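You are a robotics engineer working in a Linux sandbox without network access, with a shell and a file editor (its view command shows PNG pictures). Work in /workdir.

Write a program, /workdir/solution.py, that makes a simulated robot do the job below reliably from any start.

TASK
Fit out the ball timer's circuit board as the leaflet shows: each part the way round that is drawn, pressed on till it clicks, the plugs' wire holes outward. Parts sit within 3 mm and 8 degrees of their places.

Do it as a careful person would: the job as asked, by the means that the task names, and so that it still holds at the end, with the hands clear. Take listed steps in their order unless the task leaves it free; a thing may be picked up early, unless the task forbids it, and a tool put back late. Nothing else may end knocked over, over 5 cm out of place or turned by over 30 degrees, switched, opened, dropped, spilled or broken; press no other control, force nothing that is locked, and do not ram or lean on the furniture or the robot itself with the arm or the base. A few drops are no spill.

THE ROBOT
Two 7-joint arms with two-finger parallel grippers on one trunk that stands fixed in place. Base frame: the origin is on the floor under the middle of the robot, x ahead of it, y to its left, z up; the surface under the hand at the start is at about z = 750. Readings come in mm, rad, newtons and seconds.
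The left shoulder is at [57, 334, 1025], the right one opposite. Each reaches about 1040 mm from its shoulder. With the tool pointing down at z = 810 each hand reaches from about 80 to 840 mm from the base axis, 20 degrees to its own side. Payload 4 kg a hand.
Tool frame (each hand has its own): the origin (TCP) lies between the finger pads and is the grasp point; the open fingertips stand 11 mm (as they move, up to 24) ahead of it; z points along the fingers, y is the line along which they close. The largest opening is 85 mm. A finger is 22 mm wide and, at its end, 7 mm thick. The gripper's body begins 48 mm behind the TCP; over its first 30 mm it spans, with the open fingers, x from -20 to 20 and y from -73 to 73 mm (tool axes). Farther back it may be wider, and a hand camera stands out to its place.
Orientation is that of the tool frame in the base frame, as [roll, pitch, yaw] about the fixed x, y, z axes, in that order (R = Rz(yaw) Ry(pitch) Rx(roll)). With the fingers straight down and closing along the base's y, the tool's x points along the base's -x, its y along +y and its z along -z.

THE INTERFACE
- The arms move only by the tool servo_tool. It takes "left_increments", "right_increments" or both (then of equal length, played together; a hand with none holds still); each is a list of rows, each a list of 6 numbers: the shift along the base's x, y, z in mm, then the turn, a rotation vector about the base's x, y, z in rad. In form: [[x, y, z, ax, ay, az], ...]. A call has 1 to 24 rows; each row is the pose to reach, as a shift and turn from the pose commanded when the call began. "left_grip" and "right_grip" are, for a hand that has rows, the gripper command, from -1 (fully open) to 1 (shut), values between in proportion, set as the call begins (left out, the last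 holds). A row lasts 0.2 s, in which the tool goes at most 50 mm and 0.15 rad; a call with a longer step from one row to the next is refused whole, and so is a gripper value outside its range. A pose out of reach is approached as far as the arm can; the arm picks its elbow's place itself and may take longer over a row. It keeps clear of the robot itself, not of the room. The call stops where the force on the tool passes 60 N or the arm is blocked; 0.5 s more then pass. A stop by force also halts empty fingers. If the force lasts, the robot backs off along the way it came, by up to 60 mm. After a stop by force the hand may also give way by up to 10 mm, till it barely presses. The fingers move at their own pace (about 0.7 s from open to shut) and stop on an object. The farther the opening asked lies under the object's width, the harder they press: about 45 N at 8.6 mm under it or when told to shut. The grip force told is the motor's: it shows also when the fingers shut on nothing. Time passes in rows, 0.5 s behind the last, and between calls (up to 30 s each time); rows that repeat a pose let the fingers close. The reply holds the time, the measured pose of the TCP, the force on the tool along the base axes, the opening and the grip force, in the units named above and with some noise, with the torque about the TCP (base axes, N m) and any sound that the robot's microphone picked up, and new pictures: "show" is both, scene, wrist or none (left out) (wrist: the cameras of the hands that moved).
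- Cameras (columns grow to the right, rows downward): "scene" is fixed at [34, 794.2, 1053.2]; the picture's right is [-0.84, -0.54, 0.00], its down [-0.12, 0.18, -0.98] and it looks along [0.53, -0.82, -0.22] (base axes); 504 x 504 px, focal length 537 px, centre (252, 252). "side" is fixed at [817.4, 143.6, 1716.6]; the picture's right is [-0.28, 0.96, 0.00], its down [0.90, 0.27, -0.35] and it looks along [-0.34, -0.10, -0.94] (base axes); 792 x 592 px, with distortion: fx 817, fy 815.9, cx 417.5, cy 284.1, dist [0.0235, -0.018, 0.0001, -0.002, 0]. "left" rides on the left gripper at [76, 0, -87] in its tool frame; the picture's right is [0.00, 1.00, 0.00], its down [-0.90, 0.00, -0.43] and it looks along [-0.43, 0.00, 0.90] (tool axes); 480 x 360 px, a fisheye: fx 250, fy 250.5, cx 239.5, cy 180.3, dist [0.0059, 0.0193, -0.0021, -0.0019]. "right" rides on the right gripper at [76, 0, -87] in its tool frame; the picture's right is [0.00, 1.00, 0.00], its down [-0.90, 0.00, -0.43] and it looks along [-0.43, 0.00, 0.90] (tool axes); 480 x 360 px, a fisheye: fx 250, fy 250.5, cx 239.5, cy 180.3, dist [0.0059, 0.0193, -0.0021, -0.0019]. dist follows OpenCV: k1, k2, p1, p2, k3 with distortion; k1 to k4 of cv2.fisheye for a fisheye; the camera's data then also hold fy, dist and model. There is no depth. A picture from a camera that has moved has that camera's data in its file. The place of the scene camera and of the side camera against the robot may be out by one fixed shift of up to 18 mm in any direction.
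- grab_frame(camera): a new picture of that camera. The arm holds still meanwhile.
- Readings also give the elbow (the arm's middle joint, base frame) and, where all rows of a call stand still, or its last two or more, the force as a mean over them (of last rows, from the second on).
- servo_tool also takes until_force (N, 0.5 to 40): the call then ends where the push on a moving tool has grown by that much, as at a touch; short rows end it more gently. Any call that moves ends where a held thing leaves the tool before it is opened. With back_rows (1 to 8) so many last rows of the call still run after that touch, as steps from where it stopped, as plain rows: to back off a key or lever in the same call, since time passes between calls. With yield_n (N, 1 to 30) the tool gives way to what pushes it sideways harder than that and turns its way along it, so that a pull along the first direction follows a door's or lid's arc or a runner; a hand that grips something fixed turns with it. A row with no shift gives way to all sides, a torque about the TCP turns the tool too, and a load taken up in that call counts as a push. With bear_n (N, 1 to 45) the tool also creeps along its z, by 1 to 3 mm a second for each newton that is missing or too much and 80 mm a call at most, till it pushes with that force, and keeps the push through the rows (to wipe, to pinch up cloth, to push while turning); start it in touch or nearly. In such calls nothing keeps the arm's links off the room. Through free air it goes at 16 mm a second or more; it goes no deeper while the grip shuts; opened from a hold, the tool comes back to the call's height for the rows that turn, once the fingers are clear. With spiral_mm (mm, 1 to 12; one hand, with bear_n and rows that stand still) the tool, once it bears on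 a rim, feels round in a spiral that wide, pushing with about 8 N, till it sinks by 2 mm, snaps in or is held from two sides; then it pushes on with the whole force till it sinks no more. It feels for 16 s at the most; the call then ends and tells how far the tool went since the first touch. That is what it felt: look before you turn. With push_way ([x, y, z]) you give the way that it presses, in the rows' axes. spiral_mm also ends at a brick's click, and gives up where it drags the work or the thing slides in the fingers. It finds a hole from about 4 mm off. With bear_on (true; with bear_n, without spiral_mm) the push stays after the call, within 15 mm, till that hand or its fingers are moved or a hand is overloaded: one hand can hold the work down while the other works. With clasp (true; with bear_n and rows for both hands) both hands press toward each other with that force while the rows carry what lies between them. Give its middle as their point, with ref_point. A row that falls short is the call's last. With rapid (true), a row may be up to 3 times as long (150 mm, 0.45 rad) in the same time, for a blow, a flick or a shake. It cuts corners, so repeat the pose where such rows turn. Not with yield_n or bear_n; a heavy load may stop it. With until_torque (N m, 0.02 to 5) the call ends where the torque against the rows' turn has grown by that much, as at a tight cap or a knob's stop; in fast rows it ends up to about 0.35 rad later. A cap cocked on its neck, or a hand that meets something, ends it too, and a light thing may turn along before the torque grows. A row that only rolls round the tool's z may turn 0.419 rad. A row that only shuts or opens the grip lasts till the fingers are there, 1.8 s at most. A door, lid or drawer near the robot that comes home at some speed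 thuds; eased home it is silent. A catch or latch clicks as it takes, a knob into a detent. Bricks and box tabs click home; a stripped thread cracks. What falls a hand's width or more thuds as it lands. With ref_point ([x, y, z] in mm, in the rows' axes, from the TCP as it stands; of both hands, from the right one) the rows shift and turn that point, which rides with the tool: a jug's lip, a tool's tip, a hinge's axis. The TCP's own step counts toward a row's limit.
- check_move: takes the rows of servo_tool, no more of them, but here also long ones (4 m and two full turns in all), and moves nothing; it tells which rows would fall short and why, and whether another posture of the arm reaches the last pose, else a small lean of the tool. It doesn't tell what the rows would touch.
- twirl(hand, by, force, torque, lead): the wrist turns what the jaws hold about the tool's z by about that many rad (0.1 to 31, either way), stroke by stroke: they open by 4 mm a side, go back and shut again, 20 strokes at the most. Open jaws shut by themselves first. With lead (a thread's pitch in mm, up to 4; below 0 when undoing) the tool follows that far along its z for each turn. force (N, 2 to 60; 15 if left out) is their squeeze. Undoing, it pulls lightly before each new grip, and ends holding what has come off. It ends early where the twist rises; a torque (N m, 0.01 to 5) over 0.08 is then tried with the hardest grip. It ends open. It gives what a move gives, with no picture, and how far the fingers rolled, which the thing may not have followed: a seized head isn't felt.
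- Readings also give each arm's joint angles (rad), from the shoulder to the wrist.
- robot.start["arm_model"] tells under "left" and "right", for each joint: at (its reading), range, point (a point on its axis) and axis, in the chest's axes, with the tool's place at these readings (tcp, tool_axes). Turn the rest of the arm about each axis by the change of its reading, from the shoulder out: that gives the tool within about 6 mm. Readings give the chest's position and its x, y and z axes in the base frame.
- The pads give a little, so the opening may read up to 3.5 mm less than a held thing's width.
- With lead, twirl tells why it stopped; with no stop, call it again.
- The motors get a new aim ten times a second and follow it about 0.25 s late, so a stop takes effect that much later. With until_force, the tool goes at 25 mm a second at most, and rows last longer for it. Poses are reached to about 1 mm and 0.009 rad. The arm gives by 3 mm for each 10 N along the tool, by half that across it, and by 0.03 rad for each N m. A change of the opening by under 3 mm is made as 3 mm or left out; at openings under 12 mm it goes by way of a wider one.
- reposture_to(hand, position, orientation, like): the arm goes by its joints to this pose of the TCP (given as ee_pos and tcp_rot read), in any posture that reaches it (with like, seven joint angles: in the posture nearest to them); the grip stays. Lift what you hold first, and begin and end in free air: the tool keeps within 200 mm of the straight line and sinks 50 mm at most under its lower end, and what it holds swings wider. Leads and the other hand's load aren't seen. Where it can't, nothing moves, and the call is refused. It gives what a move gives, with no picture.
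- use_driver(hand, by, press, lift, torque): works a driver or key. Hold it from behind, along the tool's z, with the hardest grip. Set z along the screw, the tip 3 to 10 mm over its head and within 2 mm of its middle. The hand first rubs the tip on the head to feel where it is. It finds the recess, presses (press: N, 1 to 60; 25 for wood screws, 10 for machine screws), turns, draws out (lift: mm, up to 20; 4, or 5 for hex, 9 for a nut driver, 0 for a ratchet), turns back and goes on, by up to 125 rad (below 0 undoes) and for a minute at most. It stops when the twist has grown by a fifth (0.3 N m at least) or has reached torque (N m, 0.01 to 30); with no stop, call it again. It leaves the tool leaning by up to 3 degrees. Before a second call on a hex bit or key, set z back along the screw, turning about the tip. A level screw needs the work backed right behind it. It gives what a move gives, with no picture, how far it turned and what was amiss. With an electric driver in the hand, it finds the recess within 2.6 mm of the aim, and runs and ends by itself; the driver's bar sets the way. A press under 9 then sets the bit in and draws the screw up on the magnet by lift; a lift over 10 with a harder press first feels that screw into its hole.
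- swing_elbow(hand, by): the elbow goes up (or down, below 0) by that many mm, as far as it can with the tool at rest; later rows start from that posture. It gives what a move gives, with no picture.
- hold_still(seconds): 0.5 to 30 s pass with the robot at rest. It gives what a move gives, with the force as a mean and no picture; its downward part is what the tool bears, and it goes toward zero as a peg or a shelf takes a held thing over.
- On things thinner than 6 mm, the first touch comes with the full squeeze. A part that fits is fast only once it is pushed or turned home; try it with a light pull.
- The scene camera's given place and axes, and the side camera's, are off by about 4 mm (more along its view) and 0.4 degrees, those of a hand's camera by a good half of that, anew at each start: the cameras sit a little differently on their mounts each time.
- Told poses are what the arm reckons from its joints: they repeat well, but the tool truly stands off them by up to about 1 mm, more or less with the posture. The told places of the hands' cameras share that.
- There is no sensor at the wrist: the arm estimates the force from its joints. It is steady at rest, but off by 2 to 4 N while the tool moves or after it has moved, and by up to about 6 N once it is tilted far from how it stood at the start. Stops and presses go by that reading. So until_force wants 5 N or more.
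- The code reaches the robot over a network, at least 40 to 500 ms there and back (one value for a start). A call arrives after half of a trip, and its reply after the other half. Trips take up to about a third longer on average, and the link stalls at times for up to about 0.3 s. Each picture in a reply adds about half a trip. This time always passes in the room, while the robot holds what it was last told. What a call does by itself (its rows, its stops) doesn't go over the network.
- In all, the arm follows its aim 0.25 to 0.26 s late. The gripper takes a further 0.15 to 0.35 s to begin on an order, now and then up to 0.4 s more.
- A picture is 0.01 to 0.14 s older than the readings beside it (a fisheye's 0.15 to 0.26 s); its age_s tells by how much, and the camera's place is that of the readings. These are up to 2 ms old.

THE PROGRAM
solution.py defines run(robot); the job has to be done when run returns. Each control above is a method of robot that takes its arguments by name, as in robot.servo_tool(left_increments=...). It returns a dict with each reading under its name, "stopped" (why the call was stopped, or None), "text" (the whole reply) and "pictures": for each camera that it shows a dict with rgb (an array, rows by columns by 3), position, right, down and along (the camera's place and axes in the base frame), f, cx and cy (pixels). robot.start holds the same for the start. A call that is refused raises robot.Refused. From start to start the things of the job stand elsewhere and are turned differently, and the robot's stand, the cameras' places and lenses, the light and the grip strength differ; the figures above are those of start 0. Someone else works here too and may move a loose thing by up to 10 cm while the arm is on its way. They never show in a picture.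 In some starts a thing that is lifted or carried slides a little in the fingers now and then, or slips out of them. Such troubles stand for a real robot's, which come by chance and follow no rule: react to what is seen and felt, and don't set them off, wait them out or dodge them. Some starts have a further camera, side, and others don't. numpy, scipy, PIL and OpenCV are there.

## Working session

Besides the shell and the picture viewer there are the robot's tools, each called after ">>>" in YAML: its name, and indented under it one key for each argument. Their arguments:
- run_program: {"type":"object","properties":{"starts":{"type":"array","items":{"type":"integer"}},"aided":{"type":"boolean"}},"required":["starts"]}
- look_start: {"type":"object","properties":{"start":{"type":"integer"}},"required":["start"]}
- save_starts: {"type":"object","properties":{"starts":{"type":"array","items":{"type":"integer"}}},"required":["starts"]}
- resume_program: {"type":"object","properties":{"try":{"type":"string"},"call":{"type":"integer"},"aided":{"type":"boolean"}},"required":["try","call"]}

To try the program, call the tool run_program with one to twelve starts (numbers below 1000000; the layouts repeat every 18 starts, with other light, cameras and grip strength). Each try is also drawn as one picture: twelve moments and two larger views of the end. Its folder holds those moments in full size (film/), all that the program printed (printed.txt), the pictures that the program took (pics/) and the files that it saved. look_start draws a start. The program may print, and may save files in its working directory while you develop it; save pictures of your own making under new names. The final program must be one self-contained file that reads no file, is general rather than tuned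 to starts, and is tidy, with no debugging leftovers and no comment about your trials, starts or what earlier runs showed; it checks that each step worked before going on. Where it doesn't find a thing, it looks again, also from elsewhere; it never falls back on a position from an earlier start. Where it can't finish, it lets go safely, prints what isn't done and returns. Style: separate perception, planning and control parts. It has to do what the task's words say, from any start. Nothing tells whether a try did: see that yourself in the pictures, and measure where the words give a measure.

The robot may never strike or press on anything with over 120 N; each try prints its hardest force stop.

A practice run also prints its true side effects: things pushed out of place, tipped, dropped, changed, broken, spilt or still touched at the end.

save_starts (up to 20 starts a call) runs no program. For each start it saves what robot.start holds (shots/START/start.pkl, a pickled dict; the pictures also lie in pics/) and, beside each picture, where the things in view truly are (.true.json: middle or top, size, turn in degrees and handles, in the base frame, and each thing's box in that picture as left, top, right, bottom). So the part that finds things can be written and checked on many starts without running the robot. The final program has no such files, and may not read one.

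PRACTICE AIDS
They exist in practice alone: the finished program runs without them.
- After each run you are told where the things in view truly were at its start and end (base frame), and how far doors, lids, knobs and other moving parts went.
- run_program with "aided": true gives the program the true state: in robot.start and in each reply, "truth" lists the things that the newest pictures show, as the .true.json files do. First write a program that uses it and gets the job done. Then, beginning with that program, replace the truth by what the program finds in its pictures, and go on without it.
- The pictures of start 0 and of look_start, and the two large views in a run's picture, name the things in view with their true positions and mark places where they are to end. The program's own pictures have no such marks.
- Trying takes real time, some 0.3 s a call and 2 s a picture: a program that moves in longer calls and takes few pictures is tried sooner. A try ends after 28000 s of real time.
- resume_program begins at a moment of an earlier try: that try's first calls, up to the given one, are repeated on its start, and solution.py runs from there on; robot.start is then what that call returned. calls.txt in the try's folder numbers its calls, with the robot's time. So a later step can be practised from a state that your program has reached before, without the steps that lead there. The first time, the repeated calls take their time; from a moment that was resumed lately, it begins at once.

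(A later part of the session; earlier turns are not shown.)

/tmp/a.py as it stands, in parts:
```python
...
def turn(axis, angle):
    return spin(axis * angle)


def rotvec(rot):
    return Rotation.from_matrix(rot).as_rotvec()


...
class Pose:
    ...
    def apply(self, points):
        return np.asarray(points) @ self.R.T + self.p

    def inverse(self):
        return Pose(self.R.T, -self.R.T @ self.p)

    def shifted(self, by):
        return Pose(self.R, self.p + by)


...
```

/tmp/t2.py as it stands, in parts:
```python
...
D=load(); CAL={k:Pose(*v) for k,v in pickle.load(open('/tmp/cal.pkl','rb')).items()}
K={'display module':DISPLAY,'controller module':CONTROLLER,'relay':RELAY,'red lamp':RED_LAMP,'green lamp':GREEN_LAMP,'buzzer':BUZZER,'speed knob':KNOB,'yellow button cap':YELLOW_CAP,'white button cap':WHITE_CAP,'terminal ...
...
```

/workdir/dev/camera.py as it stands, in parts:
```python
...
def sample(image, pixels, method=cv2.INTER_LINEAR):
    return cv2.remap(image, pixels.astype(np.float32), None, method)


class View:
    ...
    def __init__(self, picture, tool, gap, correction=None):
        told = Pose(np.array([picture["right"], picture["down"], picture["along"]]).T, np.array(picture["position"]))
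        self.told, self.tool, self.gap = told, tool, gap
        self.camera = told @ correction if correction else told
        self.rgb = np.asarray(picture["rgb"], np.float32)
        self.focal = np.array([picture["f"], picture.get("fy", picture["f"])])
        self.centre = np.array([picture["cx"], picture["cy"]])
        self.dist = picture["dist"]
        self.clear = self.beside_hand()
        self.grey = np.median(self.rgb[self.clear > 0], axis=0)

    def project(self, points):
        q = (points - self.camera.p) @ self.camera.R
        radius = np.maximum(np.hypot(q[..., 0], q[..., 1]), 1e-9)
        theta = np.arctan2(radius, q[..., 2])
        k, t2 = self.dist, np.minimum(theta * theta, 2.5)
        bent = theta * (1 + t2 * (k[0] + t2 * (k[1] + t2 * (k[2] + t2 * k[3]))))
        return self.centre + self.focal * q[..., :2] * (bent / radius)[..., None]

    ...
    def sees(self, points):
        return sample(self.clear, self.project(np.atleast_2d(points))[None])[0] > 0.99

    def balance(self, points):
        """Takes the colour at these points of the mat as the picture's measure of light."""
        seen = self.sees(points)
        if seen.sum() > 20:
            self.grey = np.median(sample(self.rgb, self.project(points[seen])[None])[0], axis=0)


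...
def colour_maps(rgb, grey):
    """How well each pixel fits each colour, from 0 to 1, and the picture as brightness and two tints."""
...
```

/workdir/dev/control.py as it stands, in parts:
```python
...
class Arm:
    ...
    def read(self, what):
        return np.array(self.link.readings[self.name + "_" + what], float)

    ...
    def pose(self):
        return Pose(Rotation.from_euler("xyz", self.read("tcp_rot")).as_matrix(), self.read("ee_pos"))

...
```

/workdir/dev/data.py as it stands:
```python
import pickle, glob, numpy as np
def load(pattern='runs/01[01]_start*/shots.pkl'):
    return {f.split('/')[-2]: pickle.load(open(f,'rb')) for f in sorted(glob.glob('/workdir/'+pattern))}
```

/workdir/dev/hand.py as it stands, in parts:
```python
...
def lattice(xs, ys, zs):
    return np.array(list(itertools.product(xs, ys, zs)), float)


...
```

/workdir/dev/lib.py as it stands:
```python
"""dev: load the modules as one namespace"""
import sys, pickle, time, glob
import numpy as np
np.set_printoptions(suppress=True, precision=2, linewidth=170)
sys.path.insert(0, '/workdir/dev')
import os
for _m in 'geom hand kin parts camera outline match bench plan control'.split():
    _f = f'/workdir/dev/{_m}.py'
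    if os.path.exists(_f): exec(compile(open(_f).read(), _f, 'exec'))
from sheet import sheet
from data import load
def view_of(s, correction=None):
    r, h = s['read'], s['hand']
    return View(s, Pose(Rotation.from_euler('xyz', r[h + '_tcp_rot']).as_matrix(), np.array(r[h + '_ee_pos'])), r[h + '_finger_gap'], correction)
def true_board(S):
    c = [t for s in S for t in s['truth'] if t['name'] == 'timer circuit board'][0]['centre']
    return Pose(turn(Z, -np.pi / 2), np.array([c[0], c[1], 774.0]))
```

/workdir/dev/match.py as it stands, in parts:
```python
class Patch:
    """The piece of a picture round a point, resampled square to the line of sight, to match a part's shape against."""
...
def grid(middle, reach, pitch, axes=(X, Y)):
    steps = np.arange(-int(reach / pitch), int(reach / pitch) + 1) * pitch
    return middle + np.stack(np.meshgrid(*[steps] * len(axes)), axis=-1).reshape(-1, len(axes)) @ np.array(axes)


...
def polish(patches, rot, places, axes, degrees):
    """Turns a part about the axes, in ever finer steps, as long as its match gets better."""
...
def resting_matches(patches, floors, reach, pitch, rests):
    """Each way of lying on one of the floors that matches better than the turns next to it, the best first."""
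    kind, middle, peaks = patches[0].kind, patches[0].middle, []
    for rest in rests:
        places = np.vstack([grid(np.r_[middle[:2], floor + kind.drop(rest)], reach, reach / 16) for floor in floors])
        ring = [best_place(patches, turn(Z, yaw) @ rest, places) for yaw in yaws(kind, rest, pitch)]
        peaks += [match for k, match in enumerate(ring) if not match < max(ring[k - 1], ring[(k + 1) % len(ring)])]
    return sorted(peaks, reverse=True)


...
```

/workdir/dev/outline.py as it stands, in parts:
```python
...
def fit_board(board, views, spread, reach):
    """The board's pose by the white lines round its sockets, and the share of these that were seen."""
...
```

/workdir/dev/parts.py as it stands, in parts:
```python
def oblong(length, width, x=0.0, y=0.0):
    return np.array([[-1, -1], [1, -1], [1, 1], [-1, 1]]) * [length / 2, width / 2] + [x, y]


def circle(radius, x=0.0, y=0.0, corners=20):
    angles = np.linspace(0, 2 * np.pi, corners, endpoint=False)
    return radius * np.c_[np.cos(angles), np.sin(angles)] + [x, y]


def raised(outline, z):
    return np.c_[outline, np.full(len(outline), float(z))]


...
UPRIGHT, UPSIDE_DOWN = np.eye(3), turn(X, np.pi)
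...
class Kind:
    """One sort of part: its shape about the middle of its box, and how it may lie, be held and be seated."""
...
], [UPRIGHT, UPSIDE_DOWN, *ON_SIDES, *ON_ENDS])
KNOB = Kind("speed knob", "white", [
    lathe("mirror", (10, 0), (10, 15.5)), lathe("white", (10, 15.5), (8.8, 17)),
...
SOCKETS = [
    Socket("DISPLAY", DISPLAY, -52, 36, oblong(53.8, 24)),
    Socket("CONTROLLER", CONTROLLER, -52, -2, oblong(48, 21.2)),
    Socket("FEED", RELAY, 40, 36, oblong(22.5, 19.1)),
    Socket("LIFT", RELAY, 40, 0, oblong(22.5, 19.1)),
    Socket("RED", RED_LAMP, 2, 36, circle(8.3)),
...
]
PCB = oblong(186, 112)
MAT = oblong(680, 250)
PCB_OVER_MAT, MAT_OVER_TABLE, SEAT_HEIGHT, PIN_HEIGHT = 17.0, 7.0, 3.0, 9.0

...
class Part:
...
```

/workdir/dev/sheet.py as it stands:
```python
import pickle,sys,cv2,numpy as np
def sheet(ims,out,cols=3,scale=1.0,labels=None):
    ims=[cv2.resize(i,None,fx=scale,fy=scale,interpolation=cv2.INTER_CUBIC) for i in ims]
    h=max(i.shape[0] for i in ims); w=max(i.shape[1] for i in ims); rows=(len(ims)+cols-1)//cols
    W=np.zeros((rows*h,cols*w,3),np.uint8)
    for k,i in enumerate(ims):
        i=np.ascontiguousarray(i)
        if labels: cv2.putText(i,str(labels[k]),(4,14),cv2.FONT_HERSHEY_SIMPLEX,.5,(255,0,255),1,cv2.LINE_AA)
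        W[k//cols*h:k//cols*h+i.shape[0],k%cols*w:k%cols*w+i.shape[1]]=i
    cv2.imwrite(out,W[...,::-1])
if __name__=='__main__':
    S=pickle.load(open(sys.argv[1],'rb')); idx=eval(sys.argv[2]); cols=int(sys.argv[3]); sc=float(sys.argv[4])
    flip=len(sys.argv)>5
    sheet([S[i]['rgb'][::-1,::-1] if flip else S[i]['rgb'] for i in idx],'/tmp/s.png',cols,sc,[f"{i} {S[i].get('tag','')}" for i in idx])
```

```bash
cd /workdir; cat > /tmp/t8.py <<'EOF'
exec(open('/workdir/dev/lib.py').read())
ims=[];lab=[]
for k in (0,3,7,9,13,16):
    s=pickle.load(open(f'/workdir/shots/{k}/start.pkl','rb'))
    for h in ('left','right'): ims.append(s['pictures'][h]['rgb']); lab.append(f"{k} {np.round(s[h+'_ee_pos'])}")
sheet(ims,'/tmp/s.png',4,.75,lab)
for k in range(18):
    s=pickle.load(open(f'/workdir/shots/{k}/start.pkl','rb'))
    print(k,np.round(s['left_ee_pos']),np.round(s['right_ee_pos']),np.round(s['chest position']),np.round(s['left_tcp_rot'],2),list(s['pictures']))
EOF
python3 /tmp/t8.py; grep -v "lamp\|relay\|plug\|cap\|module\|knob\|buzzer\|key'" /tmp/all.txt | cut -c1-110 | grep -v "leaflet\|work board" | head -70
```

```text
0 [ 470.  272. 1021.] [ 537.  -84. 1022.] [  -0.   -0. 1025.] [ 3.14  0.   -3.14] ['scene', 'right', 'left', 'side']
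1 [ 436.  146. 1104.] [ 423. -181. 1082.] [  -0.   -0. 1025.] [ 3.14  0.   -3.14] ['scene', 'right', 'left', 'side']
2 [ 496.  224. 1065.] [ 490. -235. 1032.] [  -0.    0. 1025.] [-3.14  0.    3.14] ['scene', 'right', 'left', 'side']
3 [ 516.  356. 1026.] [ 444. -117. 1090.] [  -0.    0. 1025.] [3.14 0.   3.14] ['scene', 'right', 'left', 'side']
4 [ 418.  348. 1082.] [ 470. -569. 1054.] [  -0.   -0. 1025.] [ 3.14  0.   -3.14] ['scene', 'right', 'left', 'side']
5 [ 483.  248. 1027.] [ 531. -119. 1024.] [  -0.    0. 1025.] [-3.14  0.   -3.14] ['scene', 'right', 'left', 'side']
6 [ 517.  354. 1029.] [ 450.  -92. 1093.] [   0.    0. 1025.] [3.14 0.   3.14] ['scene', 'right', 'left', 'side']
7 [ 496.  222. 1050.] [ 425. -175. 1065.] [  -0.    0. 1025.] [-3.14  0.   -3.14] ['scene', 'right', 'left', 'side']
8 [ 482.  252. 1001.] [ 527. -131. 1004.] [   0.    0. 1025.] [-3.14  0.    3.14] ['scene', 'right', 'left', 'side']
9 [ 402.  222. 1092.] [ 448. -110. 1082.] [   0.    0. 1025.] [ 3.14  0.   -3.14] ['scene', 'right', 'left', 'side']
10 [ 511.  333. 1051.] [ 452.  -86. 1093.] [  -0.    0. 1025.] [ 3.14  0.   -3.14] ['scene', 'right', 'left', 'side']
11 [ 472.  269. 1020.] [ 445. -119. 1102.] [   0.   -0. 1025.] [-3.14  0.   -3.14] ['scene', 'right', 'left', 'side']
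12 [ 511.  363. 1072.] [ 438. -142. 1076.] [  -0.   -0. 1025.] [-3.14  0.    3.14] ['scene', 'right', 'left', 'side']
13 [ 500.  211. 1042.] [ 437. -145. 1078.] [   0.    0. 1025.] [ 3.14  0.   -3.14] ['scene', 'right', 'left', 'side']
14 [ 458.  292. 1098.] [ 508. -193. 1030.] [  -0.    0. 1025.] [-3.14  0.    3.14] ['scene', 'right', 'left', 'side']
15 [ 420.  188. 1076.] [ 514. -177. 1044.] [  -0.   -0. 1025.] [-3.14  0.    3.14] ['scene', 'right', 'left', 'side']
16 [ 501.  209. 1007.] [ 441. -129. 1104.] [   0.   -0. 1025.] [-3.14  0.   -3.14] ['scene', 'right', 'left', 'side']
17 [ 467.  279. 1095.] [ 447. -112. 1046.] [  -0.    0. 1025.] [3.14 0.   3.14] ['scene', 'right', 'left', 'side']
== 0
   craft stick [745.0, -350.0, 751.0] [114.0, 10.0, 2.0] -78.0 0 [750.0, 752.0]
   timer circuit board [640.0, 60.0, 770.0] [200.0, 126.0, 26.0] -90.0 0 [757.0, 783.0]
== 1
   timer circuit board [690.0, -90.0, 770.0] [200.0, 126.0, 26.0] -90.0 0 [757.0, 783.0]
== 2
   timer circuit board [690.0, -140.0, 770.0] [200.0, 126.0, 26.0] -90.0 0 [757.0, 783.0]
== 3
== 4
== 5
   timer circuit board [740.0, 10.0, 770.0] [200.0, 126.0, 26.0] -90.0 0 [757.0, 783.0]
== 6
== 7
   timer circuit board [640.0, -40.0, 770.0] [200.0, 126.0, 26.0] -90.0 0 [757.0, 783.0]
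== 8
   timer circuit board [790.0, -90.0, 770.0] [200.0, 126.0, 26.0] -90.0 0 [757.0, 783.0]
== 9
   timer circuit board [740.0, 10.0, 770.0] [200.0, 126.0, 26.0] -90.0 0 [757.0, 783.0]
== 10
   timer circuit board [740.0, 10.0, 770.0] [200.0, 126.0, 26.0] -90.0 0 [757.0, 783.0]
== 11
== 12
== 13
   timer circuit board [640.0, 10.0, 770.0] [200.0, 126.0, 26.0] -90.0 0 [757.0, 783.0]
== 14
   timer circuit board [690.0, 10.0, 770.0] [200.0, 126.0, 26.0] -90.0 0 [757.0, 783.0]
== 15
   timer circuit board [690.0, -40.0, 770.0] [200.0, 126.0, 26.0] -90.0 0 [757.0, 783.0]
== 16
   timer circuit board [690.0, 60.0, 770.0] [200.0, 126.0, 26.0] -90.0 0 [757.0, 783.0]
== 17
   timer circuit board [740.0, 10.0, 770.0] [200.0, 126.0, 26.0] -90.0 0 [757.0, 783.0]
```

View /tmp/s.png

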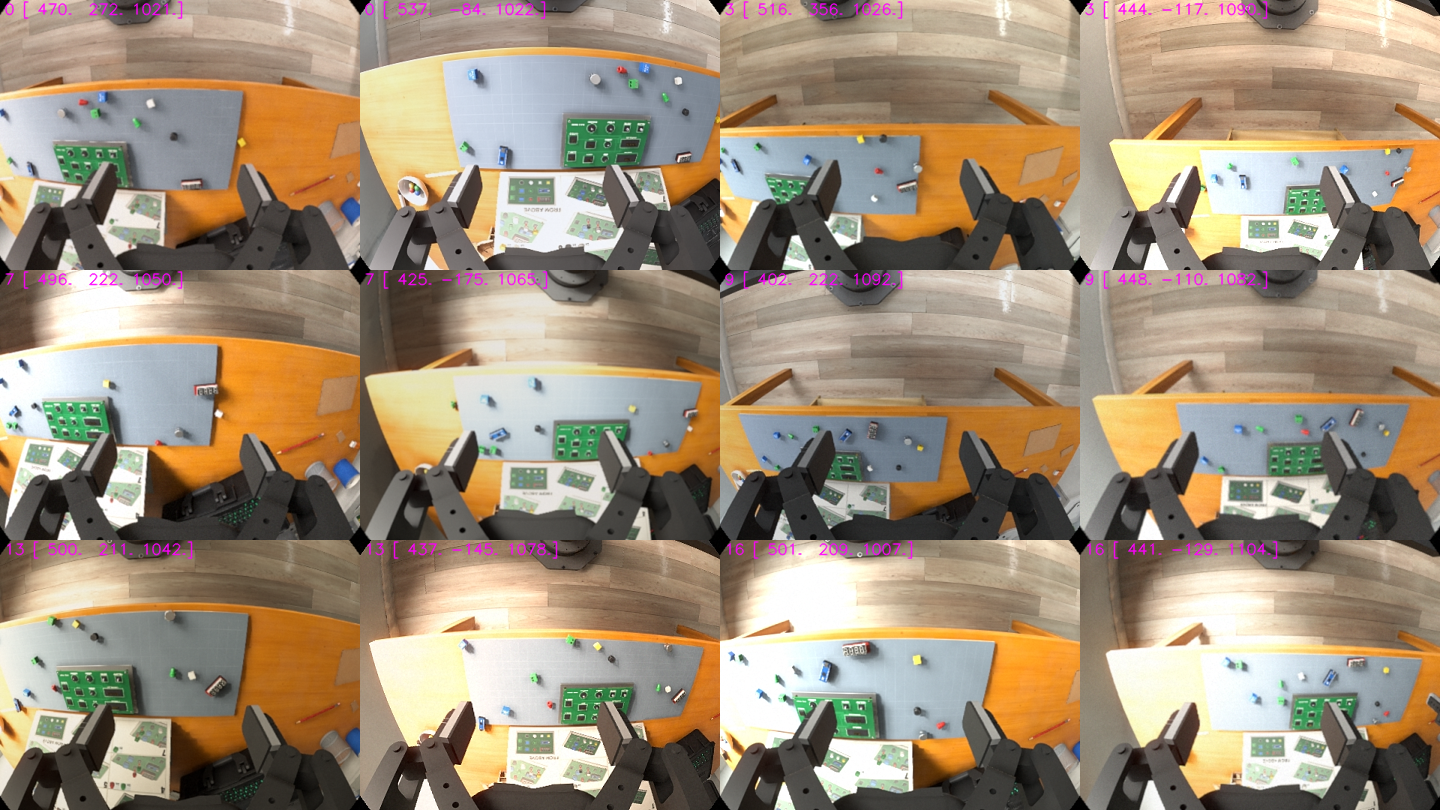

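```bash
cd /workdir/dev; python3 - <<'EOF'
s=open('camera.py').read()
s=s.replace("self.grey = np.median(self.rgb[self.clear > 0], axis=0)","self.grey = np.median(self.rgb[self.clear > 0]) * np.array([0.92, 1.0, 1.07], np.float32)")
open('camera.py','w').write(s)
EOF
cat > bench.py <<'EOF'
@dataclass(eq=False)
class Block:
    """A box, or a cylinder about its z."""

    pose: Pose
    half: np.ndarray
    round: bool = False

    def distance(self, points):
        local = np.abs((points - self.pose.p) @ self.pose.R)
        if self.round:
            local[..., 0], local[..., 1] = np.hypot(local[..., 0], local[..., 1]), 0
        beyond = local - self.half
        return np.linalg.norm(np.maximum(beyond, 0), axis=-1) + np.minimum(beyond.max(axis=-1), 0)


def block_of(part, margin=0.0):
    return Block(part.pose, part.kind.size / 2 + margin, part.kind.round)


class Bench:
    """What is known of the work place: the board on its mat, the loose parts and the sockets that are filled."""

    PARTS_AREA = (-480, 480), (-190, 82)

    def __init__(self, board):
        self.board, self.loose, self.filled = board, [], []

    def seat(self, socket):
        """The pose of a part that is home in its socket."""
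        return self.board @ Pose(UPRIGHT, np.array([socket.x, socket.y, SEAT_HEIGHT + socket.kind.size[2] / 2]))

    def slab(self, x, y, top, size, rot=UPRIGHT):
        return Block(self.board @ Pose(rot, np.array([x, y, top]) - rot[:, 2] * size[2] / 2), np.array(size) / 2)

    @property
    def mat(self):
        return self.slab(0, MAT_OFFSET, -PCB_OVER_MAT, (*MAT_SIZE, 100))

    @property
    def base(self):
        return self.slab(0, 0, 0, (*BASE_SIZE, 100))

    @property
    def table(self):
        return self.slab(0, MAT_OFFSET - MAT_SIZE[1] / 2 - 12 + 400, -PCB_OVER_MAT - MAT_OVER_TABLE, (2000, 800, 100))

    def grounds(self):
        return [self.table, self.mat, self.base]

    def floors(self, point, reach):
        """The heights of the surfaces that lie bare within some reach of a point."""
        ring = np.c_[point[:2] + circle(reach), np.full(20, self.table.pose.p[2] + 25)]
        tops = [np.where(block.distance(ring) < 0, block.pose.p[2] + block.half[2], 0) for block in self.grounds()]
        return [top for top in np.unique(np.max(tops, axis=0)) if top > 0] or [tops[0].max() or self.board.p[2] - 24]

    def obstacles(self, but=None):
        """The blocks that a hand has to keep off, with the leaflet and what stands behind the mat as one slope."""
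        slope = self.slab(0, 83 + 200, -24 + 300, (2000, 722, 300), turn(X, np.arctan(1.5)))
        clutter = self.slab(0, 125 + 200, 100, (2000, 400, 200))
        pins = [self.slab(socket.x, socket.y, PIN_HEIGHT, (*(0.6 * socket.kind.size[:2]), PIN_HEIGHT)) for socket in SOCKETS]
        seated = [block_of(Part(socket.kind, self.seat(socket))) for socket in self.filled]
        loose = [block_of(part, 1.5) for part in self.loose if part is not but]
        return self.grounds() + [slope, clutter] + pins + seated + loose

    def mat_points(self):
        points = self.mat.pose.apply(lattice(np.linspace(-330, 330, 45), np.linspace(-118, 118, 18), [50]))
        return points[self.base.distance(points) > 15]


def clearance(points, blocks):
    return min(block.distance(points).min() for block in blocks)


def plan_view(views, plane, xs, ys, pitch):
    """The colours on a plane, each place taken from the nearest picture that shows it, with the places."""
    columns, rows = np.meshgrid(np.arange(*xs, pitch), np.arange(*ys, pitch))
    points = plane.apply(np.dstack([columns, rows, 0 * rows]))
    light, nearest = np.ones(points.shape, np.float32), np.full(rows.shape, np.inf)
    for view in views:
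        pixels, distance = view.project(points), np.linalg.norm(points - view.camera.p, axis=-1)
        better = (sample(view.clear, pixels) > 0.99) & (distance < nearest)
        light[better], nearest[better] = (sample(view.rgb, pixels) / view.grey)[better], distance[better]
    return light, points, np.isfinite(nearest)


def find_board(view, height):
    """The board in a picture, as the green oblong whose white lines fit best, with the share of these that fit."""
    plane = Pose(UPRIGHT, np.r_[view.camera.p[:2], height])
    light, points, _ = plan_view([view], plane, (-400, 500), (-500, 500), 2.0)
    green = (light[..., 1] > 1.25 * light[..., 0]) & (light[..., 1] > 1.1 * light[..., 2])
    green = cv2.morphologyEx(green.astype(np.uint8), cv2.MORPH_CLOSE, np.ones((5, 5)))
    green = cv2.morphologyEx(green, cv2.MORPH_OPEN, np.ones((3, 3)))
    fits = [(plane, 0.0)]
    for contour in cv2.findContours(green, cv2.RETR_EXTERNAL, cv2.CHAIN_APPROX_NONE)[0]:
        corners = cv2.boxPoints(cv2.minAreaRect(points[contour[:, 0, 1], contour[:, 0, 0], :2].astype(np.float32)))
        sides = sorted([corners[1] - corners[0], corners[2] - corners[1]], key=np.linalg.norm, reverse=True)
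        if np.abs(np.linalg.norm(sides, axis=1) / PCB_SIZE - 1).max() < 0.25:
            for yaw in np.arctan2(*sides[0][::-1]) + np.array([0, np.pi]):
                guess = Pose(turn(Z, yaw), np.r_[corners.mean(axis=0), height])
                fits.append(fit_board(guess, [view], np.array([5, 5, 8, 0.001, 0.001, 0.03]), 8))
    return max(fits, key=lambda fit: fit[1])


def spots(image, size, points, floor):
    """Where a map is higher than round about over a part's size, the clearest first."""
    contrast = cv2.GaussianBlur(image, (0, 0), 0.3 * size) - cv2.GaussianBlur(image, (0, 0), 0.8 * size)
    peaks = (contrast >= cv2.dilate(contrast, np.ones((int(size) | 1,) * 2))) & (contrast > floor)
    return points[peaks][np.argsort(-contrast[peaks])]


def find_parts(bench, views, kinds, xs, ys):
    """The loose parts of these kinds in an area of the bench; where two would overlap, the better match counts."""
    light, points, _ = plan_view(views, bench.board.shifted(-Z * 8), xs, ys, 1.0)
    maps, _ = colour_maps(light, 1.0)
    beside_board = (bench.base.distance(points) > 4).astype(np.float32)
    found = []
    for kind in kinds:
        for spot in spots(maps[kind.colour] * beside_board, 14, points, 0.05)[:7]:
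            seeing = [view for view in views if view.sees(spot + raised(circle(8, corners=6), 0)).all()]
            seeing.sort(key=lambda view: np.linalg.norm(view.camera.p - spot))
            if seeing:
                reach = max(8, kind.radius - 5) if kind.radius > 20 else 8
                patches = [Patch(view, spot, kind, reach + 6) for view in seeing[:2]]
                match = resting_matches(patches, bench.floors(spot, 15), reach, np.radians(18), kind.rests[:3])[0]
                found.append((match, kind))
    parts = []
    for match, kind in sorted(found, key=lambda pair: pair[0], reverse=True):
        part = Part(kind, match.pose, match.share)
        if match.share > 0.12 and all(block_of(other).distance(part.pose.p) > 4 for other in parts):
            parts.append(part)
    return parts
EOF
python3 - <<'EOF'
s=open('/workdir/dev/parts.py').read()
s=s.replace("""PCB = oblong(186, 112)
MAT = oblong(680, 250)
""","""KINDS = list(dict.fromkeys(socket.kind for socket in SOCKETS))
PCB_SIZE, BASE_SIZE, MAT_SIZE, MAT_OFFSET = (186, 112), (200, 126), (680, 250), -50
""")
s=s.replace('KNOB = Kind("speed knob", "white"','KNOB = Kind("speed knob", "metal"')
open('/workdir/dev/parts.py','w').write(s)
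EOF
cat > /tmp/t9.py <<'EOF'
__name__='x'; exec(open('/tmp/t2.py').read())
ims=[]
for r,S in D.items():
    TB=true_board(S); t0=time.time()
    v=[view_of(s,CAL[r,s['hand']]) for s in S if s['tag']=='find'][0]
    B,sh=find_board(v,774); print(r,'board',B.p-TB.p,round(sh,2),np.degrees(rotvec(B.R@TB.R.T))[2].round(1),f'{time.time()-t0:.1f}s')
    bench=Bench(B); V=[view_of(s,CAL[r,s['hand']]) for s in S if s['tag']=='survey']
    for w in V: w.balance(bench.mat_points())
    bench.board,sh=fit_board(B,V,np.array([4,4,4,.001,.001,.02]),6)
    t0=time.time(); P=find_parts(bench,V,KINDS,*bench.PARTS_AREA)
    T={}
    for s in S:
        if s['tag']=='survey':
            for t in s['truth']:
                if t['name'] in K: T[tuple(t['centre'])]=K[t['name']]
    ok=[];bad=[]
    for p in P:
        m=[c for c,k in T.items() if k is p.kind and np.linalg.norm(p.pose.p-c)<8]
        if m: ok.append(f'{p.kind.name[:3]}{p.quality:.2f}/{np.linalg.norm(p.pose.p-m[0]):.0f}'); T.pop(m[0])
        else: bad.append(f'{p.kind.name}{p.quality:.2f}{bench.board.inverse().apply(p.pose.p).round()[:2]}')
    print('  ',' '.join(ok),f'{time.time()-t0:.0f}s'); print('   FALSE',bad,'MISSED',[(k.name,c) for c,k in T.items()])
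    L,_,_=plan_view(V,bench.board.shifted(-Z*8),*bench.PARTS_AREA,1.); ims.append((L[::-1]*120).clip(0,255).astype(np.uint8))
sheet(ims,'/tmp/s.png',2,.8,list(D))
EOF
python3 /tmp/t9.py
```

```text
010_start19 board [ 0.72  1.5  -0.24] 0.8 0.1 0.1s
   con0.35/1 rel0.80/1 ter0.78/2 ter0.83/2 spe0.82/2 rel0.66/1 whi0.88/1 red0.78/1 yel0.80/2 gre0.69/2 buz0.68/2 8s
   FALSE ['white button cap0.43[227.  89.]', 'white button cap0.31[-96.  89.]', 'yellow button cap0.27[ 487. -150.]', 'white button cap0.21[195.  88.]', 'buzzer0.22[-101.   58.]', 'red lamp0.13[ 391. -193.]'] MISSED [('display', (634.0, 262.0, 763.0))]
010_start26 board [-2.36 -1.2   1.17] 0.79 -0.4 0.0s
   dis0.27/3 rel0.74/2 ter0.77/2 rel0.68/1 ter0.64/2 spe0.67/2 whi0.83/3 gre0.68/2 yel0.62/2 red0.60/3 con0.15/3 buz0.20/3 9s
   FALSE ['white button cap0.52[-172.   89.]', 'white button cap0.41[-96.  89.]', 'yellow button cap0.29[ 451. -147.]', 'yellow button cap0.23[ 487. -170.]', 'white button cap0.23[-148.   88.]', 'buzzer0.23[-102.   58.]', 'red lamp0.22[ 487. -191.]', 'red lamp0.13[ 391. -194.]'] MISSED []
011_start20 board [0.73 0.59 0.2 ] 0.81 0.0 0.0s
   con0.34/1 rel0.73/2 ter0.84/1 spe0.92/1 ter0.79/1 rel0.62/2 dis0.20/2 red0.82/1 yel0.85/1 gre0.79/1 buz0.51/2 whi0.49/2 7s
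   FALSE ['buzzer0.12[-100.   59.]'] MISSED []
011_start21 board [-2.05  0.99  0.63] 0.82 -0.4 0.0s
   con0.40/2 dis0.28/2 rel0.78/1 ter0.79/2 spe0.72/2 red0.78/1 whi0.79/2 rel0.53/3 gre0.75/2 yel0.64/2 ter0.34/4 buz0.41/3 8s
   FALSE ['speed knob0.45[24. 89.]', 'white button cap0.33[ 9. 89.]', 'yellow button cap0.25[ 375. -173.]', 'yellow button cap0.16[ 350. -172.]', 'white button cap0.13[ 330. -164.]'] MISSED []
011_start23 board [-1.85  0.83  1.94] 0.72 0.1 0.0s
   rel0.77/1 rel0.80/2 spe0.88/2 ter0.82/2 red0.83/2 con0.23/2 whi0.79/2 yel0.80/2 ter0.52/2 dis0.14/4 buz0.67/2 gre0.43/2 7s
   FALSE ['white button cap0.48[-165.   89.]', 'yellow button cap0.37[ 487. -169.]', 'speed knob0.33[-50.  89.]', 'yellow button cap0.24[ 445. -145.]'] MISSED []
011_start24 board [ 1.35 -0.29  0.13] 0.82 0.0 0.0s
   rel0.82/3 rel0.77/2 spe0.93/2 ter0.81/2 ter0.76/2 red0.87/2 yel0.83/2 buz0.76/2 con0.19/2 dis0.13/3 whi0.64/1 gre0.23/2 7s
   FALSE ['white button cap0.49[-373. -198.]', 'white button cap0.42[ 443. -197.]', 'yellow button cap0.28[364.  71.]', 'yellow button cap0.25[447. -35.]', 'yellow button cap0.23[ 487. -148.]', 'speed knob0.16[-180. -198.]', 'yellow button cap0.14[398. -34.]'] MISSED []
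011_start25 board [-0.16  0.64  0.04] 0.83 0.0 0.0s
   ter0.82/1 ter0.78/1 rel0.71/1 rel0.71/1 yel0.79/1 red0.71/1 spe0.59/1 dis0.14/2 buz0.50/1 whi0.45/1 gre0.15/1 8s
   FALSE ['relay0.40[231. -22.]', 'relay0.39[245. -15.]', 'buzzer0.13[-101.   59.]'] MISSED [('controller', (619.0, -282.0, 764.0))]
011_start30 board [-2.82  0.95  0.35] 0.75 0.2 0.0s
   dis0.31/1 rel0.76/1 rel0.55/1 red0.88/1 yel0.82/1 whi0.75/2 ter0.44/2 con0.16/2 buz0.53/1 gre0.49/3 ter0.29/1 spe0.26/1 8s
   FALSE ['speed knob0.45[26. 89.]', 'speed knob0.44[75. 89.]', 'buzzer0.27[-179. -126.]'] MISSED []
011_start32 board [ 0.7  -0.54  0.3 ] 0.81 -0.2 0.0s
   ter0.83/1 rel0.70/1 con0.28/1 rel0.60/1 ter0.67/2 dis0.20/1 red0.84/2 gre0.76/1 yel0.69/1 spe0.47/2 whi0.41/2 buz0.32/3 6s
   FALSE ['buzzer0.32[ 444. -194.]', 'white button cap0.20[-102.   89.]', 'speed knob0.18[-88.  88.]', 'white button cap0.16[-44.  89.]', 'white button cap0.12[-6. 89.]'] MISSED []
011_start33 board [1.47 1.69 1.63] 0.82 -0.1 0.0s
   ter0.77/3 rel0.69/3 spe0.86/4 ter0.73/4 dis0.19/4 rel0.57/3 gre0.81/3 whi0.81/4 yel0.67/5 buz0.63/3 red0.61/5 con0.15/3 6s
   FALSE ['white button cap0.47[-170.   89.]', 'speed knob0.42[-84.  89.]', 'speed knob0.40[-49.  89.]', 'white button cap0.39[-27.  89.]', 'white button cap0.38[-10.  89.]', 'buzzer0.20[-101.   57.]'] MISSED []
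```

View /tmp/s.png

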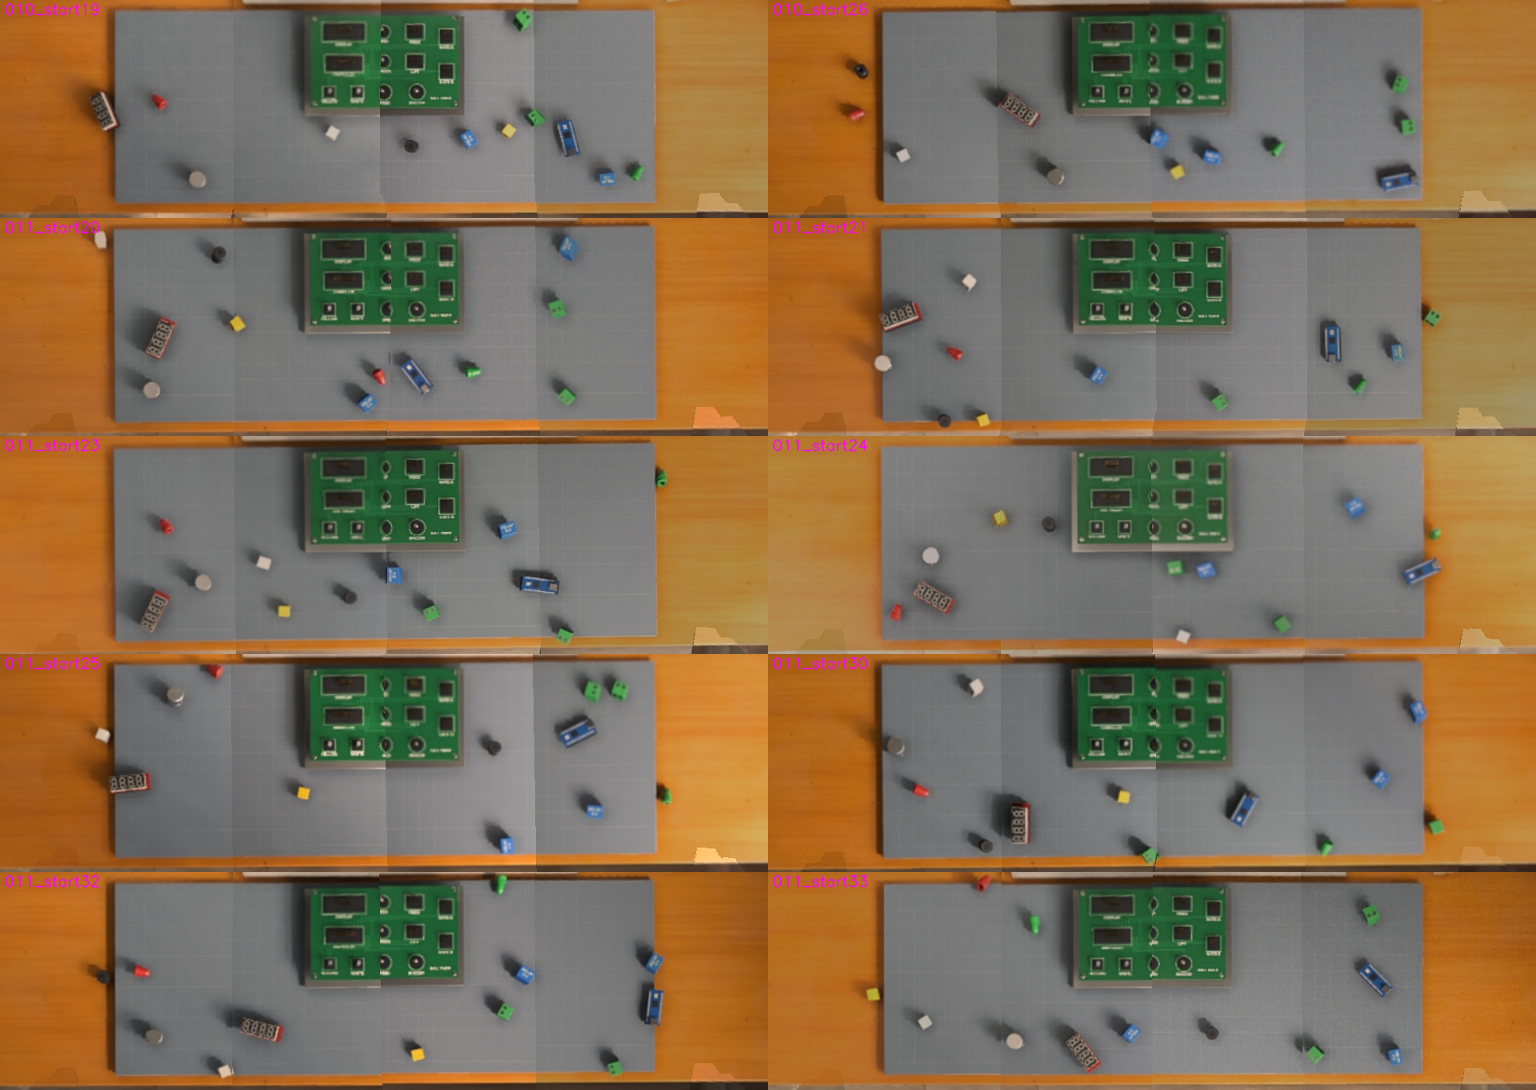

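```bash
cd /workdir/dev; python3 - <<'EOF'
s=open('bench.py').read()
a=s.index('def spots(')
s=s[:a]+'''def spots(image, points):
    """Where a map stands out over a part's size against every side, with the contrast, the clearest first."""
    smooth = cv2.GaussianBlur(image, (0, 0), 3.5)
    contrast = smooth - cv2.morphologyEx(smooth, cv2.MORPH_OPEN, cv2.getStructuringElement(cv2.MORPH_ELLIPSE, (31, 31)))
    ridges = [cv2.morphologyEx(smooth, cv2.MORPH_OPEN, np.ones(shape)) for shape in ((1, 61), (61, 1))]
    contrast = cv2.GaussianBlur(np.minimum(contrast, smooth - np.maximum(*ridges)), (0, 0), 2)
    peaks = (contrast >= cv2.dilate(contrast, np.ones((15, 15)))) & (contrast > 0.08)
    order = np.argsort(-contrast[peaks])
    return list(zip(points[peaks][order], contrast[peaks][order]))


def match_spot(bench, views, kind, spot):
    """The best way for a part to lie at a spot of its colour, by the two nearest pictures."""
    seeing = [view for view in views if view.sees(spot + raised(circle(8, corners=6), 0)).all()]
    seeing.sort(key=lambda view: np.linalg.norm(view.camera.p - spot))
    if not seeing:
        return None
    reach = kind.radius if kind.radius > 20 else 8
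    patches = [Patch(view, spot, kind, reach + 6) for view in seeing[:2]]
    peaks = resting_matches(patches[:1], bench.floors(spot, 15), reach, 3.5 / kind.radius, kind.rests[:3])
    return max(polish(patches, peak.pose.R, grid(peak.pose.p, 3, 1, (X, Y, Z)), [Z], [3]) for peak in peaks[:3])


def find_parts(bench, views, kinds, xs, ys):
    """The loose parts of these kinds in an area of the bench; where two would overlap, the better match counts."""
    light, points, _ = plan_view(views, bench.board.shifted(-Z * 8), np.add(xs, (-30, 30)), np.add(ys, (-30, 30)), 1.0)
    maps, _ = colour_maps(light, 1.0)
    beside_board = (bench.base.distance(points) > 4).astype(np.float32)

    def inside(point, margin):
        x, y, _ = bench.board.inverse().apply(point)
        return xs[0] - margin < x < xs[1] + margin and ys[0] - margin < y < ys[1] + margin

    found = []
    for kind in kinds:
        candidates = [pair for pair in spots(maps[kind.colour] * beside_board, points) if inside(pair[0], 6)]
        for spot, contrast in candidates[:6]:
            match = match_spot(bench, views, kind, spot)
            if match and match.share > 0.1 and inside(match.pose.p, 0):
                found.append((match, kind, contrast))
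    parts = []
    for match, kind, contrast in sorted(found, key=lambda entry: entry[0], reverse=True):
        part = Part(kind, match.pose, match.share, contrast)
        if all(block_of(other).distance(part.pose.p) > 4 for other in parts):
            parts.append(part)
    return parts
'''
s=s.replace("(-480, 480), (-190, 82)","(-480, 480), (-188, 80)")
open('bench.py','w').write(s)
s=open('match.py').read()
s=s.replace("reach, reach / 16)","reach, 0.5 + reach // 16 * 0.3)")
open('match.py','w').write(s)
EOF
sed -i "s|{p.quality:.2f}/{np.linalg.norm(p.pose.p-m\[0\]):.0f}|{p.quality:.2f}/{p.margin:.2f}|; s|{p.kind.name}{p.quality:.2f}|{p.kind.name[:6]}{p.quality:.2f}/{p.margin:.2f}|" /tmp/t9.py; python3 /tmp/t9.py | grep -v board
```

```text
   con0.40/0.76 rel0.80/0.84 ter0.79/0.88 ter0.84/0.93 spe0.83/0.88 rel0.70/0.82 whi0.90/0.85 red0.84/0.88 yel0.80/0.85 gre0.68/0.88 buz0.68/0.82 6s
   FALSE ['buzzer0.22/0.27[-101.   57.]', 'buzzer0.10/0.70[-356.  -51.]'] MISSED [('display', (634.0, 262.0, 763.0))]
   dis0.27/0.09 rel0.74/0.86 ter0.76/0.93 rel0.72/0.86 whi0.91/0.85 ter0.66/0.92 con0.23/0.87 spe0.67/0.87 gre0.72/0.89 yel0.67/0.88 red0.64/0.79 buz0.21/0.61 7s
   FALSE ['yellow0.41/0.17[ 479. -146.]', 'yellow0.28/0.14[ 453. -145.]'] MISSED []
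   dis0.34/0.18 rel0.77/0.74 con0.34/0.67 ter0.84/0.92 ter0.83/0.92 spe0.93/0.88 rel0.62/0.71 red0.83/0.87 gre0.81/0.89 yel0.86/0.91 buz0.52/0.82 whi0.47/0.52 6s
   FALSE ['buzzer0.11/0.20[-99.  56.]'] MISSED []
   dis0.33/0.29 con0.40/0.85 rel0.79/0.90 ter0.80/0.92 rel0.58/0.69 whi0.85/0.91 spe0.73/0.81 red0.82/0.86 gre0.75/0.87 yel0.63/0.85 ter0.34/0.86 buz0.42/0.74 6s
   FALSE ['yellow0.19/0.23[ 357. -171.]', 'white 0.16/0.21[ 331. -163.]'] MISSED []
   con0.42/0.84 dis0.29/0.56 rel0.76/0.80 rel0.79/0.81 ter0.83/0.91 spe0.87/0.90 red0.83/0.88 whi0.79/0.91 yel0.81/0.87 ter0.49/0.91 buz0.67/0.81 gre0.37/0.81 6s
   FALSE [] MISSED []
   rel0.80/0.83 rel0.81/0.87 dis0.26/0.50 ter0.88/0.89 spe0.94/0.80 ter0.79/0.92 red0.88/0.88 yel0.83/0.90 con0.24/0.72 buz0.76/0.88 whi0.66/0.70 gre0.23/0.52 6s
   FALSE ['yellow0.21/0.27[ 442. -171.]'] MISSED []
   ter0.82/0.87 ter0.80/0.89 con0.31/0.87 rel0.73/0.88 dis0.24/0.58 rel0.72/0.85 yel0.82/0.88 red0.67/0.90 spe0.59/0.89 buz0.50/0.82 whi0.47/0.73 gre0.11/0.63 6s
   FALSE ['buzzer0.14/0.16[-102.   57.]'] MISSED []
   dis0.34/0.28 rel0.79/0.89 con0.27/0.90 rel0.56/0.93 red0.88/0.88 whi0.79/0.90 yel0.84/0.88 ter0.45/0.91 buz0.55/0.83 gre0.49/0.89 ter0.31/0.83 spe0.26/0.87 6s
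   FALSE ['buzzer0.27/0.62[-180. -126.]'] MISSED []
   con0.35/0.85 ter0.85/0.92 rel0.72/0.81 dis0.24/0.62 rel0.60/0.77 red0.91/0.89 ter0.68/0.91 gre0.76/0.91 yel0.71/0.89 spe0.48/0.91 whi0.40/0.59 buz0.33/0.70 5s
   FALSE ['white 0.17/0.18[110.  78.]'] MISSED []
   dis0.28/0.56 con0.35/0.86 ter0.86/0.93 rel0.72/0.87 ter0.82/0.91 spe0.89/0.88 rel0.66/0.82 whi0.92/0.73 gre0.84/0.91 yel0.74/0.88 red0.64/0.87 buz0.63/0.80 5s
   FALSE ['buzzer0.20/0.24[-100.   60.]'] MISSED []
```

```bash
cd /workdir; cat runs/005_start0/printed.txt | head -60 | cut -c1-420; python3 - <<'EOF'
import pickle
s=pickle.load(open('/workdir/shots/0/start.pkl','rb')); print(s.keys()); print(s['arm_model']['left']['range']); print(s['pictures']['left'].keys())
EOF
```

```text
gap [559.7, -150.0, 800.2] F [0.3, 0.5, -0.3] gap 0.0 33.1 t 6.2 []
STOP stopped in row 12 (right hand): the force on the tool changed by as much as was asked; the commanded pose now lies on the row's line, as far along as the tool got
touch [561.0, -150.3, 780.5] F [-0.9, 0.2, -0.5] gap 0.0 32.9 t 10.2 ["stopped in row 12 (right hand): the force on the tool changed by as much as was asked; the commanded pose now lies on the row's line, as far along as the tool got"]
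still [561.1, -150.2, 780.5] F [-1.0, 0.2, -0.8] gap 0.0 33.9 t 11.3 []
gap [559.4, -149.6, 800.6] F [-1.9, 0.3, -1.7] gap 19.9 0.0 t 13.5 []
STOP stopped in row 11 (right hand): the force on the tool changed by as much as was asked; the commanded pose now lies on the row's line, as far along as the tool got
touch [560.0, -150.0, 780.8] F [-1.8, 0.5, -1.1] gap 19.9 0.2 t 17.4 ["stopped in row 11 (right hand): the force on the tool changed by as much as was asked; the commanded pose now lies on the row's line, as far along as the tool got"]
still [560.1, -149.9, 780.8] F [-1.9, 0.6, -1.8] gap 19.9 0.0 t 18.5 []
gap [559.5, -150.9, 799.7] F [-0.8, 0.7, -0.8] gap 49.9 0.0 t 20.9 []
STOP stopped in row 14 (right hand): the force on the tool changed by as much as was asked; the commanded pose now lies on the row's line, as far along as the tool got
touch [560.3, -149.5, 777.6] F [-0.3, -0.2, -0.3] gap 49.9 0.1 t 25.4 ["stopped in row 14 (right hand): the force on the tool changed by as much as was asked; the commanded pose now lies on the row's line, as far along as the tool got"]
still [560.5, -149.5, 777.6] F [-0.1, 0.0, -0.7] gap 49.9 0.0 t 26.5 []
t: 27.5
left_ee_pos: [349.6, 560.3, 1050.1]
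left_tcp_rot: [-3.14, 0.0, -3.141]
left_wrist_force: [-1.0, 0.3, -0.9]
left_ft_torque: [-0.23, -0.3, 0.06]
left_finger_gap: 85.2
left_grip_force: 0.0
left_joint angles: [-1.578, 0.803, -1.794, 1.646, 0.782, 1.677, 2.939]
left_elbow: [45.0, 628.0, 1321.1]
right_ee_pos: [560.1, -150.0, 800.5]
right_tcp_rot: [3.14, 0.007, 3.141]
right_wrist_force: [-0.5, 1.3, -0.3]
right_ft_torque: [-0.42, -0.08, 0.1]
right_finger_gap: 49.9
right_grip_force: 0.0
right_joint angles: [0.091, 0.841, -0.44, 1.513, 0.428, 0.878, 2.466]
right_elbow: [370.8, -308.1, 1307.1]
right joints allow a turn about the tool's z of: [6.283, -1.047]
chest position: [-0.1, -0.1, 1024.6]
chest axes: [[1.0, 0.0, 0.0], [0.0, 1.0, 0.0], [0.0, 0.0, 1.0]]
at [495.6, -211.8, 784.3] F [-0.1, 0.4, -1.8] gap 30.0 0.0 t 33.7 []
gripped [495.5, -211.8, 784.3] F [0.1, 0.3, -1.7] gap 18.7 45.1 t 35.4 []
up [496.2, -211.8, 830.0] F [-0.7, 0.9, 0.0] gap 18.7 44.8 t 36.7 []
   truth [([475.0, 122.0, 765.0], 175.0, 0, [757.0, 773.0]), ([497.0, -212.0, 811.0], 3.0, 1, [803.0, 819.0])]
over [639.9, 19.8, 813.1] F [-0.9, 0.1, -0.2] gap 18.7 44.6 t 41.9 []
   truth [([475.0, 122.0, 765.0], 175.0, 0, [757.0, 773.0]), ([641.0, 21.0, 794.0], 90.0, 1, [786.0, 802.0])]
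down [640.3, 20.5, 811.2] F [-0.8, -0.6, 1.4] gap 18.7 45.2 t 43.2 []
down [640.2, 20.5, 810.3] F [-0.6, -0.5, 1.2] gap 18.7 44.5 t 44.5 []
down [640.4, 20.6, 810.3] F [-1.2, -0.9, 3.8] gap 18.7 44.9 t 45.7 []
down [640.3, 20.6, 810.2] F [-2.0, -1.4, 5.1] gap 18.7 44.7 t 46.9 []
down [640.3, 20.6, 810.2] F [-3.0, -2.1, 7.7] gap 18.7 44.7 t 48.1 []
down [640.3, 20.6, 810.2] F [-3.4, -2.3, 9.1] gap 18.7 45.0 t 49.3 []
down [640.3, 20.7, 810.1] F [-4.4, -2.9, 11.7] gap 18.7 45.0 t 50.5 []
down [640.3, 20.7, 810.1] F [-4.8, -3.2, 12.9] gap 18.7 44.9 t 51.7 []
down [640.3, 20.8, 810.1] F [-5.3, -3.5, 14.3] gap 18.7 44.6 t 52.9 []
down [640.3, 20.8, 810.1] F [-6.2, -4.3, 17.0] gap 18.7 44.5 t 54.1 []
down [640.3, 20.8, 810.0] F [-6.8, -4.6, 18.2] gap 18.7 44.8 t 55.3 []
down [640.4, 20.8, 810.0] F [-7.7, -5.2, 20.9] gap 18.7 45.1 t 56.5 []
down [640.4, 20.9, 810.0] F [-8.3, -5.6, 22.3] gap 18.7 45.2 t 57.7 []
down [640.5, 20.9, 810.0] F [-9.2, -6.2, 24.9] gap 18.7 45.0 t 58.9 []
   truth [([475.0, 122.0, 765.0], 175.0, 0, [757.0, 773.0]), ([642.0, 22.0, 791.0], 90.0, 1, [783.0, 799.0])]
relax [640.4, 20.7, 810.0] F [-4.2, -2.2, 13.5] gap 18.7 44.7 t 60.0 []
   truth [([475.0, 122.0, 765.0], 175.0, 0, [757.0, 773.0]), ([656.0, 20.0, 784.0], 119.0, 97, [775.0, 793.0])]
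dict_keys(['stopped', 'text', 't', 'left_ee_pos', 'left_tcp_rot', 'left_wrist_force', 'left_ft_torque', 'left_finger_gap', 'left_grip_force', 'left_joint angles', 'left_elbow', 'right_ee_pos', 'right_tcp_rot', 'right_wrist_force', 'right_ft_torque', 'right_finger_gap', 'right_grip_force', 'right_joint angles', 'right_elbow', 'chest position', 'chest axes', 'pictures', 'arm_model'])
[[-3.05433, 3.05433], [-2.19911, 2.19911], [-3.05433, 3.05433], [0.03491, 2.53073], [-3.05433, 3.05433], [-2.04204, 2.04204], [-3.05433, 3.05433]]
dict_keys(['position', 'right', 'down', 'along', 'f', 'cx', 'cy', 'fy', 'dist', 'model', 'age_s', 'rgb'])
```

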